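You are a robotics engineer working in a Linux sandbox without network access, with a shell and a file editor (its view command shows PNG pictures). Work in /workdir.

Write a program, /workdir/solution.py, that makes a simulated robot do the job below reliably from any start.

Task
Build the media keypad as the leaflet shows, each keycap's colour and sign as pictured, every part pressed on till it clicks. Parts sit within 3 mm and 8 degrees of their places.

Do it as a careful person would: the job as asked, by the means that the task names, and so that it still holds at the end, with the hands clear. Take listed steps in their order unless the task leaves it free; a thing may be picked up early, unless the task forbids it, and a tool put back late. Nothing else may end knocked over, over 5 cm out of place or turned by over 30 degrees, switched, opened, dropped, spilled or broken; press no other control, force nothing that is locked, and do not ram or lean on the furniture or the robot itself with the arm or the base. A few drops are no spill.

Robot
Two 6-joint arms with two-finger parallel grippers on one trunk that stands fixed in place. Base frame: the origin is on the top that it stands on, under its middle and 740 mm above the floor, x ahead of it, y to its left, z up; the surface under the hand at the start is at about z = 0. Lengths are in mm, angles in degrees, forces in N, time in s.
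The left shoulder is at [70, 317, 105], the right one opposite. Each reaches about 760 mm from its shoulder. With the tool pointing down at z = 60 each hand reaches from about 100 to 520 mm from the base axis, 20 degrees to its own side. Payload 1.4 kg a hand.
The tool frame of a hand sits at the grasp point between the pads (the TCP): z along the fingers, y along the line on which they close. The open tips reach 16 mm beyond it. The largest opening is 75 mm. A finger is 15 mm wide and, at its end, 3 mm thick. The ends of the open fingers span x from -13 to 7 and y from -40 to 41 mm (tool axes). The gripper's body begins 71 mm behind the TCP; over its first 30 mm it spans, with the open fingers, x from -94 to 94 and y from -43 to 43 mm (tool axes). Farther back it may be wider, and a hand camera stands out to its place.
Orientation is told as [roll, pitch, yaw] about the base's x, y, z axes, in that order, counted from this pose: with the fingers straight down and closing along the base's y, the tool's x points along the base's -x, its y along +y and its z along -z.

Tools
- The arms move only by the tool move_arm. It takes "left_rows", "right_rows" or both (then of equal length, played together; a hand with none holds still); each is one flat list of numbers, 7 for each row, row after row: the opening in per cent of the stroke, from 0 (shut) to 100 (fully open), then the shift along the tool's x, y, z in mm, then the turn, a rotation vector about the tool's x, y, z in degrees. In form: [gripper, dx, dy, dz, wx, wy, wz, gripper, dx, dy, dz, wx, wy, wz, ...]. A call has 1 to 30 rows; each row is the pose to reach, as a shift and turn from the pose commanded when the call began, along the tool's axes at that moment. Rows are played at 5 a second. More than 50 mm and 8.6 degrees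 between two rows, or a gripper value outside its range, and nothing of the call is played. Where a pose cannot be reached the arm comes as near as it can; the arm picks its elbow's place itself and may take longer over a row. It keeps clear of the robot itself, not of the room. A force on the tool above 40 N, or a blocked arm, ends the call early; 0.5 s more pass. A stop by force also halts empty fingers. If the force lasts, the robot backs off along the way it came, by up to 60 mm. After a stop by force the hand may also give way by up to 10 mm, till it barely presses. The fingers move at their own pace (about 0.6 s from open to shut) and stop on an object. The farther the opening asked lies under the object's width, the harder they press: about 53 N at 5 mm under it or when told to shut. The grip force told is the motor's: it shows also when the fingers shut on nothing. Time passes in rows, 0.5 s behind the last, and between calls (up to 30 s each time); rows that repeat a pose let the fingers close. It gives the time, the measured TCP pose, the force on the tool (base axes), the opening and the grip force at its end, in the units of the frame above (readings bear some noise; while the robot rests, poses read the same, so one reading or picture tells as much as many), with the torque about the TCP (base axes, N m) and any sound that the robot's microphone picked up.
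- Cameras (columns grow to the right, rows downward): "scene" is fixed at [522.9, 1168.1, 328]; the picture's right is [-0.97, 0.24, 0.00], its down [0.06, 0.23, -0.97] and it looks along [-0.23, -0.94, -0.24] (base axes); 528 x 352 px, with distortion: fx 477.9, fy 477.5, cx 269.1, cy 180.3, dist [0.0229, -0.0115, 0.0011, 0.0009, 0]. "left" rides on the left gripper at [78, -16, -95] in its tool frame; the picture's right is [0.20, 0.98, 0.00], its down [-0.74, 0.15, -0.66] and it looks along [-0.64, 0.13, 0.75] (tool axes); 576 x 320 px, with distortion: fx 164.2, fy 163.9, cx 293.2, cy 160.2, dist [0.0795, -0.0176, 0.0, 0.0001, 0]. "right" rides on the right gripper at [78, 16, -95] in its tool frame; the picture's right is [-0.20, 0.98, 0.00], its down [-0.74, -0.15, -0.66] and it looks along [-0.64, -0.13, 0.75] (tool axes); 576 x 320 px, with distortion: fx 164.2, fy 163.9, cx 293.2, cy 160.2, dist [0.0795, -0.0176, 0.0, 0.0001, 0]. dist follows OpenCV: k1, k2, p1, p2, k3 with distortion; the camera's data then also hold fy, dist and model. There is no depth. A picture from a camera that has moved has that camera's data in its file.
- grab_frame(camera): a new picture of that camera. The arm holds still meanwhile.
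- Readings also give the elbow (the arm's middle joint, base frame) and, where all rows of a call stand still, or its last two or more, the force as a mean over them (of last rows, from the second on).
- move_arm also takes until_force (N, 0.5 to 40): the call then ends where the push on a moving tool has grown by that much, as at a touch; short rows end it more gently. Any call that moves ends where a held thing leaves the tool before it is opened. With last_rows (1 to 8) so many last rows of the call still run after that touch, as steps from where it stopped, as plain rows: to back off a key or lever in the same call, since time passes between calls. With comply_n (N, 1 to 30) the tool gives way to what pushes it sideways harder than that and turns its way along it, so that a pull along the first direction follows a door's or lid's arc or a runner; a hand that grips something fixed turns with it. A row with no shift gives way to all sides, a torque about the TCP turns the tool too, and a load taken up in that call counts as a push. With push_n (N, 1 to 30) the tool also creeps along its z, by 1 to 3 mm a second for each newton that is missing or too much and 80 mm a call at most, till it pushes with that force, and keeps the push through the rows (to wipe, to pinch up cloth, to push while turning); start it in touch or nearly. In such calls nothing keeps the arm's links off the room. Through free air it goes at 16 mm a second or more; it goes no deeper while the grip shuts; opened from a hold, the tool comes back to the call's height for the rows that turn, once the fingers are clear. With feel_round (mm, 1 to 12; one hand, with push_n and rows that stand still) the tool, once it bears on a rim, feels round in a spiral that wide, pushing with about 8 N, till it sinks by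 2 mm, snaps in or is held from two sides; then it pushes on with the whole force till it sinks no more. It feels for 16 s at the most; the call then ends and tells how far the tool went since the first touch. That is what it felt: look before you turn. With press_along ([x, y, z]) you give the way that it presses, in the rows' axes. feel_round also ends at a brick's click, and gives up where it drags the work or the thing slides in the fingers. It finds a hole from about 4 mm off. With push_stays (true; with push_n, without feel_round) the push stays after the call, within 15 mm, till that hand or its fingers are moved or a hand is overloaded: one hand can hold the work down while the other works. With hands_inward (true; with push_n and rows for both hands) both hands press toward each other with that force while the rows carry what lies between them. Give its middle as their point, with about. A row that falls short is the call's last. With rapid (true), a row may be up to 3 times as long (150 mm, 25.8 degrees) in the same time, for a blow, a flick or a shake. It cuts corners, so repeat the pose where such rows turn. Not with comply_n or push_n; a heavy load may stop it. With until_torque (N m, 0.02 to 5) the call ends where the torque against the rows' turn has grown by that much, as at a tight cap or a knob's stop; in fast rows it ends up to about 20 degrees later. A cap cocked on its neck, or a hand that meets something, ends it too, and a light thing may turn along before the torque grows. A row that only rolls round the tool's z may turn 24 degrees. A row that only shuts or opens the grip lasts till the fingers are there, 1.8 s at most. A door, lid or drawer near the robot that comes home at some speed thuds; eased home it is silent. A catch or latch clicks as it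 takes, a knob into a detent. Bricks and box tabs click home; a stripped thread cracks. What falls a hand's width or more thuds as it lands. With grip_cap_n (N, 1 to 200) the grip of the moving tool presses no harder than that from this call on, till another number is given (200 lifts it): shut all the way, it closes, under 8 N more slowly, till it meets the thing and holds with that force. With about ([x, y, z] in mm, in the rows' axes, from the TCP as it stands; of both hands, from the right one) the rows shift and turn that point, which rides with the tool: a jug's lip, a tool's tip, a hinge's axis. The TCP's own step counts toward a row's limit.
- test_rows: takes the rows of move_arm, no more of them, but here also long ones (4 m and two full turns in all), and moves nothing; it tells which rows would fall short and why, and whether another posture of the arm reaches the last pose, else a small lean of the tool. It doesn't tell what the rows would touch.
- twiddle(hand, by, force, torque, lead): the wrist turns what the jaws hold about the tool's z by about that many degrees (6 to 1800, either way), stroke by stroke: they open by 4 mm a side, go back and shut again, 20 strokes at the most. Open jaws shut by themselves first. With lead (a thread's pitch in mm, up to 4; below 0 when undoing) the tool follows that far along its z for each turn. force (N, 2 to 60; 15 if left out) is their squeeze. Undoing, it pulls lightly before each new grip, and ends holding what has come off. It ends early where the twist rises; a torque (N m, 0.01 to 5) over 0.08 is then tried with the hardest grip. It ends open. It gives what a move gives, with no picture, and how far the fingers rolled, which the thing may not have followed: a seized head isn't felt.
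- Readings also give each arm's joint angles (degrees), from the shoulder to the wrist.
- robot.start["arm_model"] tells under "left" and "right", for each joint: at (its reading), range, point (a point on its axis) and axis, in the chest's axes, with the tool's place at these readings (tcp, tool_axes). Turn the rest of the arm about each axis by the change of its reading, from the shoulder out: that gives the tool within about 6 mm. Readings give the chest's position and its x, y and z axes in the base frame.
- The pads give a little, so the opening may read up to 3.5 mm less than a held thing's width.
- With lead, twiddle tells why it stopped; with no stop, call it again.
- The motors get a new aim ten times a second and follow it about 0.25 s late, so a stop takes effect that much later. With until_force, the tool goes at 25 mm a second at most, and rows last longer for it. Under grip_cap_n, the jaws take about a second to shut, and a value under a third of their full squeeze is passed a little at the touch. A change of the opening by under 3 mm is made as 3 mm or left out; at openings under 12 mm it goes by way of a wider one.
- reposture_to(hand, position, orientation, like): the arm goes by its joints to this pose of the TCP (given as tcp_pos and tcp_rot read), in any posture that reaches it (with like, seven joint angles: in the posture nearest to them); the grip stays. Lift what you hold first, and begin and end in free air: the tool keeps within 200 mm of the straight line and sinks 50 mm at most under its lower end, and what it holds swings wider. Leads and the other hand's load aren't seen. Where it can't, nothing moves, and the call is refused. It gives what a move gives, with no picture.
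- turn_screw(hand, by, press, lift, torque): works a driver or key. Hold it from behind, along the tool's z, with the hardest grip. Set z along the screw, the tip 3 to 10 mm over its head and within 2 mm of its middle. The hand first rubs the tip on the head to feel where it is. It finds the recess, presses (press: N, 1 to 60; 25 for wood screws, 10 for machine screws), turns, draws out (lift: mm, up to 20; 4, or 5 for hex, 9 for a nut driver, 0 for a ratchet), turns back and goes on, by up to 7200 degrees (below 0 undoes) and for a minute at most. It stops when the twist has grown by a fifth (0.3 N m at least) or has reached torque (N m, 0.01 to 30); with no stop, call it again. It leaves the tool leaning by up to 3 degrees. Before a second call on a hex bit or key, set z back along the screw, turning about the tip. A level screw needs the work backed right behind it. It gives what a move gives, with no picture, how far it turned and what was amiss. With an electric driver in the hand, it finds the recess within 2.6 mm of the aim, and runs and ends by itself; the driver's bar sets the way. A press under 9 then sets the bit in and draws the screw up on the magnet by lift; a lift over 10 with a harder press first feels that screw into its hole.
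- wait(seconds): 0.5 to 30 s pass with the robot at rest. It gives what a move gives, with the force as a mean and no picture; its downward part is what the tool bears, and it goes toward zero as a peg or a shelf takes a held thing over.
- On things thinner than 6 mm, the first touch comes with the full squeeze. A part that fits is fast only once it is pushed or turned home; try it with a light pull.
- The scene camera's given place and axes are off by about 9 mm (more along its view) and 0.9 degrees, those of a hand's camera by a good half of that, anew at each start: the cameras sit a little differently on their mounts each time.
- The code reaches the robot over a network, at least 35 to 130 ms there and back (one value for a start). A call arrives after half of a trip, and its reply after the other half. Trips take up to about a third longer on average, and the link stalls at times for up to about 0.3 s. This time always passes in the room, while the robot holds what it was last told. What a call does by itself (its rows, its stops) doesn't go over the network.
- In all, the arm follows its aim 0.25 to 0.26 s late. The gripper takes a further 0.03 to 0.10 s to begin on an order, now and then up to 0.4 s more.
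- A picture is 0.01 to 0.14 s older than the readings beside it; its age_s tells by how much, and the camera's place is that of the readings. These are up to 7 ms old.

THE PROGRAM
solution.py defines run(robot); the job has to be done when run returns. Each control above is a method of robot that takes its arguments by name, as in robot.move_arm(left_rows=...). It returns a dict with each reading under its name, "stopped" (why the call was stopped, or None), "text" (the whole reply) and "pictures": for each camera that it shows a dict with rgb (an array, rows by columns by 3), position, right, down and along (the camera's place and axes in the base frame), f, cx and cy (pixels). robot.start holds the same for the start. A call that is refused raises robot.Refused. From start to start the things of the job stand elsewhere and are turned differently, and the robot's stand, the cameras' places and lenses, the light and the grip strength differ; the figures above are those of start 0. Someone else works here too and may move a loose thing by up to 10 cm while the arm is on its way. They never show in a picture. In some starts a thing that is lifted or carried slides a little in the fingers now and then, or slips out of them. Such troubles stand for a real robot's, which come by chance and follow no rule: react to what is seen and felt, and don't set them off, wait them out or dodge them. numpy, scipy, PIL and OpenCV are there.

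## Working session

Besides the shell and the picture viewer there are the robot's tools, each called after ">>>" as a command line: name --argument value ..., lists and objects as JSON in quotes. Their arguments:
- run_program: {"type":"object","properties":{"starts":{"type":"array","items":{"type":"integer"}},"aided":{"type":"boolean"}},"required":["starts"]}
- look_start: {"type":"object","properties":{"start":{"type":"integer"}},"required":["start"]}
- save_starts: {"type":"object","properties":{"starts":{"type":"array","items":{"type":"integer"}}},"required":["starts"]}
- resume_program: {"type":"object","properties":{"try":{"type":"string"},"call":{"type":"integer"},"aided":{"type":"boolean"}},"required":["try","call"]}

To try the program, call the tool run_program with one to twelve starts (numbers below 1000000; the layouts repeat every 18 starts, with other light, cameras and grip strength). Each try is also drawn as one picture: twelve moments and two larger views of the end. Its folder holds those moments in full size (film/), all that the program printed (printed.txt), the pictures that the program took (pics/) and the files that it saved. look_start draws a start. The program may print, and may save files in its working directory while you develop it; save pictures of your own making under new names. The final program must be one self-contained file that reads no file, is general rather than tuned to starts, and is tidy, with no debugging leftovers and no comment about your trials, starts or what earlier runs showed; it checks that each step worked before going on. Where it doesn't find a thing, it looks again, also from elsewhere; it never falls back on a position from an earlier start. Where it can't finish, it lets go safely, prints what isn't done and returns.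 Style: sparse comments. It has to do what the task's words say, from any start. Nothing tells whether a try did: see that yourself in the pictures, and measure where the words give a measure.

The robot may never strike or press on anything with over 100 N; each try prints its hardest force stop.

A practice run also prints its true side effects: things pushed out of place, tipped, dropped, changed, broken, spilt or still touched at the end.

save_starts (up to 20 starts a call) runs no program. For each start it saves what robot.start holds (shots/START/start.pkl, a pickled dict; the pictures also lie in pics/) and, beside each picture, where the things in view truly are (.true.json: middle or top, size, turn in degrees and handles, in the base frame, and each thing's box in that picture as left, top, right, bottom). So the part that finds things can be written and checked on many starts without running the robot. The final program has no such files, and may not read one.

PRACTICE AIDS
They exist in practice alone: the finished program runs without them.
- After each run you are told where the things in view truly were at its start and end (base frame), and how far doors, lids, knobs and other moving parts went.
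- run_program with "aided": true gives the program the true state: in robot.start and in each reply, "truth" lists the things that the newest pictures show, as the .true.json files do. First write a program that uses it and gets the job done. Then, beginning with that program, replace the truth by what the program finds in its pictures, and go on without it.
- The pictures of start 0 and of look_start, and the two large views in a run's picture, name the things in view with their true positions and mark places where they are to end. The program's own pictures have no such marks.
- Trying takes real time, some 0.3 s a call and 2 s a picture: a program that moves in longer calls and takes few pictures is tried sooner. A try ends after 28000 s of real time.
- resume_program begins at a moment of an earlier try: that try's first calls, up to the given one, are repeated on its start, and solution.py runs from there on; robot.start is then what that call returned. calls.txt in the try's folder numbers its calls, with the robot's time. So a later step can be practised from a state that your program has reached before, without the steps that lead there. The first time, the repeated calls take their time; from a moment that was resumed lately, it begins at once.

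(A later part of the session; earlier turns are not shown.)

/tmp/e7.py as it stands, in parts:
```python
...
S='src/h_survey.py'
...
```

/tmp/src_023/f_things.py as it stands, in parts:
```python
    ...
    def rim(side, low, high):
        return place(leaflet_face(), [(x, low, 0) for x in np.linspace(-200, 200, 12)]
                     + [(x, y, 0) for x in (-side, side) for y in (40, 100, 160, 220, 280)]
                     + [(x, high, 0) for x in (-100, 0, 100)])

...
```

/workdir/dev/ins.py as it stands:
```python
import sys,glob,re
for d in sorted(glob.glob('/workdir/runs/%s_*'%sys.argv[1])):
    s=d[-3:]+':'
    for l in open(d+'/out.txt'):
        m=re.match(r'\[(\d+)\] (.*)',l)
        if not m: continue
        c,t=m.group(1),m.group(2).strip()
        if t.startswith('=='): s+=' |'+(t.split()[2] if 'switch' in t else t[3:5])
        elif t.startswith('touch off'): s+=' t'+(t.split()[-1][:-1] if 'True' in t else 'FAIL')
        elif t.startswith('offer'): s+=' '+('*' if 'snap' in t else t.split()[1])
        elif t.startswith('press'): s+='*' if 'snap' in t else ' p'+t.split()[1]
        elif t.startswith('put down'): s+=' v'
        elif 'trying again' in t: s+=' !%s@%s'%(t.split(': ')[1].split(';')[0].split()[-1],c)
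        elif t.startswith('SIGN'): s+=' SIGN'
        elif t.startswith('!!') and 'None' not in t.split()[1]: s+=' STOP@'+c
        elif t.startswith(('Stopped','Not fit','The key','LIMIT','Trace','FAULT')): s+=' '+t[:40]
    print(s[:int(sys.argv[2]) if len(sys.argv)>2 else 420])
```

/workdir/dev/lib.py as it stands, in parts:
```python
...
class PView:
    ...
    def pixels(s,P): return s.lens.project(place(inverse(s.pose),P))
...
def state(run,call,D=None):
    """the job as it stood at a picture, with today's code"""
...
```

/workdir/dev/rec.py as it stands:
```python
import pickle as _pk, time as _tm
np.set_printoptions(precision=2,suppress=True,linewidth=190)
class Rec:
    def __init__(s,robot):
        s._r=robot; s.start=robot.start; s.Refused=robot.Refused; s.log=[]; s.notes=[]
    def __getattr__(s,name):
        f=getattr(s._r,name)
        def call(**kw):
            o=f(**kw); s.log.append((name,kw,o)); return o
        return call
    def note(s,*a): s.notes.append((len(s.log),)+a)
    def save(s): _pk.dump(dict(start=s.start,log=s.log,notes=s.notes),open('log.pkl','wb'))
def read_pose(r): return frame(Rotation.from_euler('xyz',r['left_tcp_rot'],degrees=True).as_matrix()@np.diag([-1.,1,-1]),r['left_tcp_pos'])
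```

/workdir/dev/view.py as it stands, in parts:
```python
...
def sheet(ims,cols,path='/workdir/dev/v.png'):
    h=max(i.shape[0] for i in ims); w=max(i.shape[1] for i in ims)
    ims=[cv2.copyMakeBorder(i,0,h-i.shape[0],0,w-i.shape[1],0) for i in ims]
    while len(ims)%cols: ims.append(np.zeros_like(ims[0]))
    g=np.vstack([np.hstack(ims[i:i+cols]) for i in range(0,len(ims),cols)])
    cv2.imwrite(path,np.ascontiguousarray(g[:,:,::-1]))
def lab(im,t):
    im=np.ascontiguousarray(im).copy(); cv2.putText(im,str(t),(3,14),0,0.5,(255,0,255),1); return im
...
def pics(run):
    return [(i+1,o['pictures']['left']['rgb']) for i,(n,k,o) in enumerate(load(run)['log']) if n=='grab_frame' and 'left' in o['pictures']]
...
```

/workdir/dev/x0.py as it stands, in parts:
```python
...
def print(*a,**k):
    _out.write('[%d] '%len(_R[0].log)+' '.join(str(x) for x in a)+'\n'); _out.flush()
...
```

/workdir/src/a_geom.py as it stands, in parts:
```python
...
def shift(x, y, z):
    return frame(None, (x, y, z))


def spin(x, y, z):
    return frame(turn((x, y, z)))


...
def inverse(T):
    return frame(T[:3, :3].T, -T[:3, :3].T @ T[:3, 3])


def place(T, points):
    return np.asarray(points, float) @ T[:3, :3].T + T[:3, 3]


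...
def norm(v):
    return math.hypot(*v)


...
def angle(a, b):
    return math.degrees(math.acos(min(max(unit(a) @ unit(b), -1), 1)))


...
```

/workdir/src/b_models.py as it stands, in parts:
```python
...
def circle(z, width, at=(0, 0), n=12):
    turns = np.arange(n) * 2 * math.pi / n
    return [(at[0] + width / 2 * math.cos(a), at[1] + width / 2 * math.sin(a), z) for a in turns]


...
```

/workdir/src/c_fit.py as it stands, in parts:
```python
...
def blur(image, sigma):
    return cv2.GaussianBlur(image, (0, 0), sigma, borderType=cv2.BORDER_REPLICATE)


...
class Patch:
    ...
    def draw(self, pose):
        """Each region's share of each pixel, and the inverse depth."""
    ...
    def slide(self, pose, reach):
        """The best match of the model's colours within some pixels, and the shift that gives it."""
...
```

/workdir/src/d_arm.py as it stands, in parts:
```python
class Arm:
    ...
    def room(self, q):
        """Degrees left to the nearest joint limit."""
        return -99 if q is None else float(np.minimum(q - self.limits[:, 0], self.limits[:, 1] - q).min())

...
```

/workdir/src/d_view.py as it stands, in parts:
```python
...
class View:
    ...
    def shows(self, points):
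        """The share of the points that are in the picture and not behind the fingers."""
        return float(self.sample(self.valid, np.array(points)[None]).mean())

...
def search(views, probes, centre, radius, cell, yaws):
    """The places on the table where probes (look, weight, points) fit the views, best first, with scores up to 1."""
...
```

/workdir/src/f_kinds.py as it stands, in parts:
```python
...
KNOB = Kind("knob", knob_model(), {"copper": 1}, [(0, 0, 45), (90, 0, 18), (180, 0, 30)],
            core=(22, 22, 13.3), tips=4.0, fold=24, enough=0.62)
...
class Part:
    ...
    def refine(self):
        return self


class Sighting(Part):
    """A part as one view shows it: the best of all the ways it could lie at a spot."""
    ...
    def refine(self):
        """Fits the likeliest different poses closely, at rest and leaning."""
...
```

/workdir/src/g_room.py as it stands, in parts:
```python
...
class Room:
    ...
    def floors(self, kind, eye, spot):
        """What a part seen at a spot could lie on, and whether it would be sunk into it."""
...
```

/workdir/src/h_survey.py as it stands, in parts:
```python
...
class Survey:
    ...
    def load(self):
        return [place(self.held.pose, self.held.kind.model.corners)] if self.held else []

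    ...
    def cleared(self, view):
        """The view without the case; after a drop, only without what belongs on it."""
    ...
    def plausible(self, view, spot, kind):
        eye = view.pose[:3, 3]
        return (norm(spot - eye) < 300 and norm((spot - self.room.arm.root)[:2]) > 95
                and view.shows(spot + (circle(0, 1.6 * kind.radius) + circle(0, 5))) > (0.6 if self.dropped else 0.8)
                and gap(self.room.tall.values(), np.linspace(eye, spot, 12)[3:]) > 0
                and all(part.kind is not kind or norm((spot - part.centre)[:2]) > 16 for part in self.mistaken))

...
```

>>> run_program --starts '[297,298,299,300,301,302]' --aided true

```text
start 297: the program ran to its end; ended at 1404 s after 636 calls; force stops 0; side effects: none; picture: runs/049_start297/film.png
truly, at the start (base frame, mm): keypad case middle [353.0, 360.0, 14.0], turned 129.0 degrees; key switch middle [586.0, 518.0, 8.0], turned -116.0 degrees; key switch middle [604.0, 433.0, 8.0], turned -32.0 degrees; key switch middle [625.0, 500.0, 8.0], turned -107.0 degrees; key switch middle [469.0, 406.0, 8.0], turned -109.0 degrees; key switch middle [496.0, 382.0, 8.0], turned 135.0 degrees; key switch middle [421.0, 451.0, 8.0], turned 86.0 degrees; blue keycap middle [206.0, 215.0, 9.0], turned -129.0 degrees; green keycap middle [274.0, 222.0, 9.0], turned -129.0 degrees; purple keycap middle [176.0, 178.0, 9.0], turned -129.0 degrees; yellow keycap middle [213.0, 148.0, 9.0], turned -129.0 degrees; red keycap middle [237.0, 252.0, 9.0], turned -129.0 degrees; white keycap middle [244.0, 185.0, 9.0], turned -129.0 degrees; display module middle [500.0, 497.0, 14.0], turned -121.0 degrees; copper knob middle [163.0, 124.0, 12.0], turned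 -129.0 degrees; keycap tray middle [210.0, 181.0, 5.0], turned -129.0 degrees
truly, at the end (base frame, mm): keypad case middle [353.0, 360.0, 14.0], turned 129.0 degrees; key switch middle [586.0, 518.0, 8.0], turned -116.0 degrees; key switch middle [535.0, 406.0, 8.0], turned -32.0 degrees; key switch middle [307.0, 521.0, 8.0], turned -71.0 degrees; key switch middle [353.0, 330.0, 19.0], turned 39.0 degrees; key switch middle [496.0, 382.0, 8.0], turned 135.0 degrees; key switch middle [365.0, 315.0, 19.0], turned 39.0 degrees; blue keycap middle [203.0, 218.0, 9.0], turned -128.0 degrees; green keycap middle [270.0, 226.0, 9.0], turned -128.0 degrees; purple keycap middle [173.0, 180.0, 9.0], turned -128.0 degrees; yellow keycap middle [211.0, 150.0, 9.0], turned -128.0 degrees; red keycap middle [353.0, 330.0, 28.0], turned 129.0 degrees; white keycap middle [365.0, 315.0, 28.0], turned 129.0 degrees; display module middle [314.0, 376.0, 19.0], turned 129.0 degrees; copper knob middle [345.0, 402.0, 25.0], turned -172.0 degrees; switch holder middle [537.0, 559.0, 6.0], turned -121.0 degrees

start 298: the program ran to its end; ended at 1975 s after 1051 calls; force stops 0; side effects: none; picture: runs/049_start298/film.png
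truly, at the start (base frame, mm): keypad case middle [310.0, 305.0, 14.0], turned 58.0 degrees; key switch middle [523.0, 409.0, 9.0], turned 115.0 degrees; key switch middle [576.0, 416.0, 8.0], turned -81.0 degrees; key switch middle [496.0, 434.0, 14.0], turned -135.0 degrees; key switch middle [530.0, 536.0, 14.0], turned -135.0 degrees; key switch middle [383.0, 450.0, 8.0], turned -150.0 degrees; key switch middle [430.0, 362.0, 8.0], turned -105.0 degrees; blue keycap middle [177.0, 176.0, 9.0], turned -130.0 degrees; green keycap middle [245.0, 181.0, 9.0], turned -130.0 degrees; purple keycap middle [146.0, 139.0, 9.0], turned -130.0 degrees; yellow keycap middle [182.0, 108.0, 9.0], turned -130.0 degrees; red keycap middle [208.0, 213.0, 9.0], turned -130.0 degrees; white keycap middle [214.0, 145.0, 9.0], turned -130.0 degrees; display module middle [579.0, 544.0, 9.0], turned 72.0 degrees; copper knob middle [132.0, 86.0, 12.0], turned -130.0 degrees; keypad leaflet middle [462.0, 0.0, 133.0], turned -137.0 degrees
truly, at the end (base frame, mm): keypad case middle [308.0, 306.0, 14.0], turned 57.0 degrees; key switch middle [523.0, 410.0, 8.0], turned 116.0 degrees; key switch middle [576.0, 416.0, 8.0], turned -81.0 degrees; key switch middle [280.0, 297.0, 19.0], turned 147.0 degrees; key switch middle [530.0, 536.0, 14.0], turned -135.0 degrees; key switch middle [269.0, 281.0, 19.0], turned -33.0 degrees; key switch middle [307.0, 448.0, 8.0], turned -61.0 degrees; blue keycap middle [177.0, 176.0, 9.0], turned -130.0 degrees; green keycap middle [260.0, 174.0, 9.0], turned -82.0 degrees; purple keycap middle [280.0, 297.0, 28.0], turned 58.0 degrees; yellow keycap middle [183.0, 108.0, 9.0], turned -130.0 degrees; red keycap middle [208.0, 213.0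, 9.0], turned -130.0 degrees; white keycap middle [269.0, 281.0, 28.0], turned 57.0 degrees; display module middle [312.0, 349.0, 19.0], turned 57.0 degrees; copper knob middle [350.0, 268.0, 8.0], turned -136.0 degrees; keycap tray middle [180.0, 142.0, 5.0], turned -130.0 degrees

start 299: the program ran to its end; ended at 1084 s after 471 calls; force stops 0; side effects: none; picture: runs/049_start299/film.png
truly, at the start (base frame, mm): keypad case middle [386.0, 308.0, 14.0], turned -94.0 degrees; key switch middle [639.0, 525.0, 8.0], turned 156.0 degrees; key switch middle [620.0, 458.0, 8.0], turned -77.0 degrees; key switch middle [577.0, 414.0, 8.0], turned 1.0 degrees; key switch middle [517.0, 585.0, 8.0], turned 158.0 degrees; key switch middle [447.0, 515.0, 8.0], turned 81.0 degrees; key switch middle [467.0, 403.0, 8.0], turned -44.0 degrees; blue keycap middle [184.0, 231.0, 9.0], turned -131.0 degrees; green keycap middle [252.0, 235.0, 9.0], turned -131.0 degrees; purple keycap middle [153.0, 194.0, 9.0], turned -131.0 degrees; yellow keycap middle [189.0, 163.0, 9.0], turned -131.0 degrees; red keycap middle [216.0, 267.0, 9.0], turned -131.0 degrees; white keycap middle [220.0, 199.0, 9.0], turned -131.0 degrees; display module middle [402.0, 456.0, 6.0], turned -60.0 degrees; copper knob middle [138.0, 141.0, 12.0], turned -131.0 degrees; switch holder middle [530.0, 502.0, 6.0], turned -135.0 degrees
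truly, at the end (base frame, mm): keypad case middle [386.0, 308.0, 14.0], turned -94.0 degrees; key switch middle [639.0, 525.0, 8.0], turned 156.0 degrees; key switch middle [620.0, 458.0, 8.0], turned -77.0 degrees; key switch middle [407.0, 329.0, 19.0], turned 86.0 degrees; key switch middle [517.0, 585.0, 8.0], turned 158.0 degrees; key switch middle [430.0, 379.0, 8.0], turned 69.0 degrees; key switch middle [409.0, 348.0, 19.0], turned -4.0 degrees; blue keycap middle [407.0, 329.0, 28.0], turned -94.0 degrees; green keycap middle [249.0, 238.0, 9.0], turned -131.0 degrees; purple keycap middle [129.0, 193.0, 9.0], turned -140.0 degrees; yellow keycap middle [167.0, 171.0, 9.0], turned -118.0 degrees; red keycap middle [213.0, 269.0, 9.0], turned -131.0 degrees; white keycap middle [409.0, 348.0, 28.0], turned -96.0 degrees; display module middle [404.0, 269.0, 19.0], turned -95.0 degrees; copper knob middle [364.0, 271.0, 25.0], turned 170.0 degrees; keycap tray middle [184.0, 199.0, 5.0], turned -131.0 degrees

start 300: the program ran to its end; ended at 1386 s after 722 calls; force stops 0; side effects: none; picture: runs/049_start300/film.png
truly, at the start (base frame, mm): keypad case middle [390.0, 297.0, 14.0], turned -43.0 degrees; key switch middle [606.0, 482.0, 8.0], turned 6.0 degrees; key switch middle [568.0, 407.0, 8.0], turned -165.0 degrees; key switch middle [513.0, 398.0, 8.0], turned 64.0 degrees; key switch middle [402.0, 468.0, 8.0], turned -146.0 degrees; key switch middle [375.0, 443.0, 8.0], turned -155.0 degrees; key switch middle [516.0, 579.0, 8.0], turned 154.0 degrees; green keycap middle [224.0, 201.0, 9.0], turned -133.0 degrees; red keycap middle [189.0, 233.0, 9.0], turned -133.0 degrees; white keycap middle [192.0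, 165.0, 9.0], turned -133.0 degrees; display module middle [449.0, 500.0, 11.0], turned -11.0 degrees; keypad leaflet middle [455.0, 65.0, 133.0], turned -127.0 degrees; switch holder middle [495.0, 467.0, 6.0], turned -135.0 degrees; keycap tray middle [158.0, 164.0, 5.0], turned -133.0 degrees
truly, at the end (base frame, mm): keypad case middle [389.0, 297.0, 14.0], turned -43.0 degrees; key switch middle [606.0, 482.0, 8.0], turned 6.0 degrees; key switch middle [568.0, 407.0, 8.0], turned -165.0 degrees; key switch middle [323.0, 446.0, 8.0], turned 149.0 degrees; key switch middle [372.0, 340.0, 19.0], turned 46.0 degrees; key switch middle [386.0, 327.0, 19.0], turned -133.0 degrees; key switch middle [553.0, 654.0, 8.0], turned 154.0 degrees; blue keycap middle [386.0, 327.0, 28.0], turned -44.0 degrees; green keycap middle [224.0, 201.0, 9.0], turned -133.0 degrees; purple keycap middle [124.0, 162.0, 9.0], turned -133.0 degrees; yellow keycap middle [159.0, 130.0, 9.0], turned -133.0 degrees; red keycap middle [189.0, 233.0, 9.0], turned -133.0 degrees; white keycap middle [372.0, 340.0, 28.0], turned -42.0 degrees; display module middle [431.0, 286.0, 20.0], turned -42.0 degrees; copper knob middle [403.0, 257.0, 25.0], turned -152.0 degrees; keypad leaflet middle [457.0, 63.0, 133.0], turned -127.0 degrees

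start 301: the program ran to its end; ended at 1019 s after 479 calls; force stops 0; side effects: none; picture: runs/049_start301/film.png
truly, at the start (base frame, mm): keypad case middle [292.0, 302.0, 14.0], turned -24.0 degrees; key switch middle [618.0, 446.0, 8.0], turned 127.0 degrees; key switch middle [517.0, 391.0, 8.0], turned 48.0 degrees; key switch middle [641.0, 473.0, 8.0], turned -106.0 degrees; key switch middle [471.0, 355.0, 8.0], turned -159.0 degrees; key switch middle [566.0, 557.0, 8.0], turned 73.0 degrees; key switch middle [509.0, 574.0, 8.0], turned -163.0 degrees; blue keycap middle [137.0, 195.0, 9.0], turned -136.0 degrees; green keycap middle [205.0, 194.0, 9.0], turned -136.0 degrees; purple keycap middle [103.0, 162.0, 9.0], turned -136.0 degrees; yellow keycap middle [136.0, 127.0, 9.0], turned -136.0 degrees; red keycap middle [172.0, 229.0, 9.0], turned -136.0 degrees; white keycap middle [171.0, 161.0, 9.0], turned -136.0 degrees; display module middle [420.0, 370.0, 6.0], turned -120.0 degrees; copper knob middle [84.0, 110.0, 12.0], turned -136.0 degrees; switch holder middle [495.0, 467.0, 6.0], turned -135.0 degrees
truly, at the end (base frame, mm): keypad case middle [292.0, 302.0, 14.0], turned -25.0 degrees; key switch middle [618.0, 446.0, 8.0], turned 127.0 degrees; key switch middle [262.0, 336.0, 19.0], turned 65.0 degrees; key switch middle [641.0, 473.0, 8.0], turned -106.0 degrees; key switch middle [462.0, 327.0, 8.0], turned -56.0 degrees; key switch middle [279.0, 328.0, 19.0], turned 66.0 degrees; key switch middle [368.0, 480.0, 8.0], turned -30.0 degrees; blue keycap middle [138.0, 195.0, 9.0], turned -136.0 degrees; green keycap middle [206.0, 194.0, 9.0], turned -136.0 degrees; purple keycap middle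 [103.0, 162.0, 9.0], turned -136.0 degrees; yellow keycap middle [279.0, 328.0, 28.0], turned -25.0 degrees; red keycap middle [172.0, 228.0, 9.0], turned -136.0 degrees; white keycap middle [262.0, 336.0, 28.0], turned -24.0 degrees; display module middle [335.0, 304.0, 19.0], turned -25.0 degrees; copper knob middle [318.0, 268.0, 25.0], turned -159.0 degrees; keycap tray middle [137.0, 161.0, 5.0], turned -136.0 degrees

start 302: the program ran to its end; ended at 1078 s after 523 calls; force stops 0; side effects: none; picture: runs/049_start302/film.png
truly, at the start (base frame, mm): keypad case middle [341.0, 358.0, 14.0], turned -37.0 degrees; key switch middle [644.0, 429.0, 8.0], turned 112.0 degrees; key switch middle [605.0, 461.0, 8.0], turned 2.0 degrees; key switch middle [532.0, 470.0, 14.0], turned -135.0 degrees; key switch middle [461.0, 518.0, 8.0], turned 39.0 degrees; key switch middle [498.0, 561.0, 8.0], turned -95.0 degrees; key switch middle [511.0, 388.0, 8.0], turned 44.0 degrees; blue keycap middle [172.0, 225.0, 9.0], turned -132.0 degrees; green keycap middle [240.0, 228.0, 9.0], turned -132.0 degrees; yellow keycap middle [176.0, 157.0, 9.0], turned -132.0 degrees; red keycap middle [205.0, 260.0, 9.0], turned -132.0 degrees; white keycap middle [208.0, 192.0, 9.0], turned -132.0 degrees; display module middle [568.0, 634.0, 6.0], turned 131.0 degrees; copper knob middle [124.0, 136.0, 12.0], turned -132.0 degrees; keycap tray middle [174.0, 191.0, 5.0], turned -132.0 degrees; switch holder middle [530.0, 502.0, 6.0], turned -135.0 degrees
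truly, at the end (base frame, mm): keypad case middle [341.0, 358.0, 14.0], turned -37.0 degrees; key switch middle [297.0, 533.0, 8.0], turned 133.0 degrees; key switch middle [605.0, 461.0, 8.0], turned 2.0 degrees; key switch middle [455.0, 399.0, 8.0], turned -138.0 degrees; key switch middle [321.0, 467.0, 8.0], turned -72.0 degrees; key switch middle [334.0, 387.0, 19.0], turned -127.0 degrees; key switch middle [319.0, 399.0, 19.0], turned 53.0 degrees; blue keycap middle [172.0, 225.0, 9.0], turned -132.0 degrees; green keycap middle [240.0, 228.0, 9.0], turned -132.0 degrees; purple keycap middle [140.0, 189.0, 9.0], turned -132.0 degrees; yellow keycap middle [334.0, 387.0, 28.0], turned -37.0 degrees; red keycap middle [205.0, 260.0, 9.0], turned -132.0 degrees; white keycap middle [319.0, 399.0, 28.0], turned -37.0 degrees; display module middle [384.0, 351.0, 19.0], turned -37.0 degrees; copper knob middle [359.0, 319.0, 25.0], turned -120.0 degrees; keycap tray middle [174.0, 191.0, 5.0], turned -132.0 degrees
```

```bash
cd /workdir; python dev/ins.py 049 900; grep -n "== knob" runs/049_start298/out.txt; sed -n '/== knob/,$p' runs/049_start298/out.txt | grep -v "track\|hold step\|settled\|sink\|grip err" | cut -c1-190 | head -70
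```

```text
297: |1 !out@37 !was@43 t-1.0 0.9* |2 !out@91 !was@97 v t-0.9 0.8* |wh v !was@195 !out@213 !was@217 v !something@253 !it@277 !was@300 !was@312 !was@318 !was@327 !was@333 !was@342 v t-0.9 * |re !out@412 !was@416 v t-0.6 3.5 * |di !out@524 !was@528 v t0.0 * |kn !out@593 !was@597 t0.1 * The keypad is built.
298: |1 !out@30 !was@36 t-0.4 0.4* |2 !out@89 !was@95 t-0.2 0.9* |wh !out@156 !was@162 v v !something@226 !was@241 !was@251 v t-1.0 * |pu !out@321 !was@325 t-0.8 1.2 1.0* |di v !out@446 !was@450 !was@461 v v t-0.1 * |kn !out@564 !was@570 !was@604 !was@638 !was@672 !was@710 !was@744 !was@778 !was@812 !was@846 !was@880 !was@914 !was@948 !was@982 !was@1016 !was@1050 Stopped: the knob could not be fitted. Not fitted: knob
299: |1 !out@32 !was@38 t-1.7 2.0* |2 !out@90 !was@94 v t-2.0 3.2* |wh !was@169 !was@187 !out@205 !was@211 t0.3 * |bl v !out@287 !was@293 t-1.7 * |di !out@339 !was@345 t-1.7 * |kn !out@392 !was@398 v v t-1.6 * The keypad is built.
300: |1 !out@44 !was@52 t0.0 0.7* |2 v !out@135 !was@143 tFAIL tFAIL tFAIL v tFAIL tFAIL tFAIL v v t0.2 1.2* |wh !was@346 !was@356 !was@371 !out@386 !was@393 v t-0.4 * |bl !out@467 !was@474 t-0.7 * |di v !out@565 !was@572 !was@590 v t0.9 * |kn !out@666 !was@670 t-2.1 * The keypad is built.
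301: |1 !out@38 !was@44 t-0.3 2.9* |2 v !out@124 !was@130 v !way@149 v t-1.1 0.6* |wh !out@212 !was@216 v t-0.7 * |ye !out@283 !was@287 v t-1.1 * |di !out@378 !was@382 t0.2 * |kn !out@438 !was@444 t-1.7 * The keypad is built.
302: |1 v !out@56 !was@60 t1.1 1.2* |2 !out@112 !was@116 v t0.2 1.1* |wh v !was@214 !out@229 !was@233 t-0.3 * |ye !out@285 !was@289 v t-0.4 * |di v !out@397 !was@401 v v t0.5 * |kn !out@486 !was@492 t-1.6 * The keypad is built.
286:[546] == knob t 1147 cpu 368
[546] == knob t 1147 cpu 368
[549]   examine [146.4 87.3 11.8] y1 t0 m0.69 fl(4.0, False) lean0 moved 0.9 copper[132 86 12] y-130 t0;
[549]   grasp c0.6 p0 sk0 o31 cov135 drop 3.6 r230
[555]   feel 0.3 F5
[563] DROP in row 11 of 14
[564] knob: it slipped out; trying again
[566]   examine None 
[568]   examine None 
[570] found holder [505 469 -134]
[570] knob: it is not where it was; trying again
[597]   examine None copper[350 268 8] y-136 t0;
[600]   examine None copper[350 268 8] y-136 t0;
[602]   examine None copper[350 268 8] y-136 t0;
[604] found tray [196 140 50]
[604] knob: it is not where it was; trying again
[631]   examine None copper[350 268 8] y-136 t0;
[634]   examine None copper[350 268 8] y-136 t0;
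[636]   examine None copper[350 268 8] y-136 t0;
[638] found tray [198 142 50]
[638] knob: it is not where it was; trying again
[665]   examine None copper[350 268 8] y-136 t0;
[668]   examine None copper[350 268 8] y-136 t0;
[670]   examine None copper[350 268 8] y-136 t0;
[672] found tray [196 140 50]
[672] knob: it is not where it was; trying again
[703]   examine None copper[350 268 8] y-136 t0;
[706]   examine None copper[350 268 8] y-136 t0;
[708]   examine None copper[350 268 8] y-136 t0;
[710] found tray [196 140 50]
[710] knob: it is not where it was; trying again
[737]   examine None copper[350 268 8] y-136 t0;
[740]   examine None copper[350 268 8] y-136 t0;
[742]   examine None copper[350 268 8] y-136 t0;
[744] found tray [198 142 50]
[744] knob: it is not where it was; trying again
[771]   examine None copper[350 268 8] y-136 t0;
[774]   examine None copper[350 268 8] y-136 t0;
[776]   examine None copper[350 268 8] y-136 t0;
[778] found tray [196 140 50]
[778] knob: it is not where it was; trying again
[805]   examine None copper[350 268 8] y-136 t0;
[808]   examine None copper[350 268 8] y-136 t0;
[810]   examine None copper[350 268 8] y-136 t0;
[812] found tray [196 140 50]
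[812] knob: it is not where it was; trying again
[839]   examine None copper[350 268 8] y-136 t0;
[842]   examine None copper[350 268 8] y-136 t0;
[844]   examine None copper[350 268 8] y-136 t0;
[846] found tray [196 140 50]
[846] knob: it is not where it was; trying again
[873]   examine None copper[350 268 8] y-136 t0;
[876]   examine None copper[350 268 8] y-136 t0;
[878]   examine None copper[350 268 8] y-136 t0;
[880] found tray [196 140 50]
[880] knob: it is not where it was; trying again
[907]   examine None copper[350 268 8] y-136 t0;
[910]   examine None copper[350 268 8] y-136 t0;
[912]   examine None copper[350 268 8] y-136 t0;
[914] found tray [198 142 50]
[914] knob: it is not where it was; trying again
[941]   examine None copper[350 268 8] y-136 t0;
[944]   examine None copper[350 268 8] y-136 t0;
[946]   examine None copper[350 268 8] y-136 t0;
[948] found tray [198 142 50]
[948] knob: it is not where it was; trying again
[975]   examine None copper[350 268 8] y-136 t0;
[978]   examine None copper[350 268 8] y-136 t0;
[980]   examine None copper[350 268 8] y-136 t0;
[982] found tray [198 142 50]
[982] knob: it is not where it was; trying again
```

```bash
cd /workdir && cat > dev/t99.py <<'E'
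from lib import *
run='049_start298'; D=V.load(run); K=KNOB; ims=[]
P=dict(V.pics(run))
for c in [c for c in P if 564<c<603]:
    J,v=state(run,c,D); S=J.survey; S.dropped=True; view=S.cleared(v); eye=v.pose[:3,3]
    ca=S.places['case']; near=place(ca,place(inverse(shift(308,306,17)@spin(0,0,57)),[350,268,8]))
    if norm(near-eye)>300 or view.shows(near+np.array(circle(0,5)))<0.5: continue
    sc,pose=next(search([view],K.probes,near,20,2.5,[0])); spot=pose[:3,3]+9*Z; fl=S.room.floors(K,eye,spot)
    p=Sighting(K,view,spot,fl,True); m0=p.merit
    pt=p.patches[p.floor]; cov=1-pt.draw(p.pose)[1]; rim=(blur(cov,3.0)>0.03)&(blur(cov,1.0)<0.03)&pt.valid
    own=pt.slide(p.pose,0)[0]/((cov*(0.3+0.7*pt.valid)).sum()+5); rm=(1-pt.bare)[rim].sum()/(rim.sum()+1)
    p.refine(); print(c,'hit %.2f'%sc,'plaus',S.plausible(view,spot,K),fl,p.floor,'merit %.2f own %.2f rim %.2f refined %.2f'%(m0,own,rm,p.merit),'tilt %d'%angle(p.pose[:3,2],Z))
    u=view.pixels(spot).astype(int); sl=np.s_[max(u[1]-35,0):u[1]+35,max(u[0]-35,0):u[0]+35]
    col=[view.rgb[sl],np.dstack([view.looks['dull'][sl]*255,view.looks['table'][sl]*255,view.valid[sl]*100])]
    ims.append(V.lab(cv2.resize(np.vstack(col).clip(0,255).astype(np.uint8),None,fx=3,fy=3,interpolation=0),c))
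V.sheet(ims,8)
E
python dev/t99.py
```

```text
566 hit 0.39 plaus True [(0, False)] (0, False) merit -0.39 own 0.06 rim 0.45 refined -0.64 tilt 90
574 hit 1.00 plaus True [(0, False), (16.8, False)] (0, False) merit 0.36 own 0.36 rim 0.00 refined 0.40 tilt 90
576 hit 1.00 plaus True [(0, False), (16.8, False)] (0, False) merit 0.52 own 0.53 rim 0.01 refined 0.49 tilt 90
594 hit 1.00 plaus True [(0, False), (16.8, False)] (0, False) merit 0.67 own 0.67 rim 0.00 refined 0.58 tilt 0
597 hit 1.00 plaus True [(0, False)] (0, False) merit 0.33 own 0.70 rim 0.37 refined 0.25 tilt 0
600 hit 1.00 plaus True [(0, False)] (0, False) merit 0.40 own 0.73 rim 0.33 refined 0.43 tilt 90
602 hit 1.00 plaus True [(0, False)] (0, False) merit 0.58 own 0.88 rim 0.30 refined 0.59 tilt 0
```

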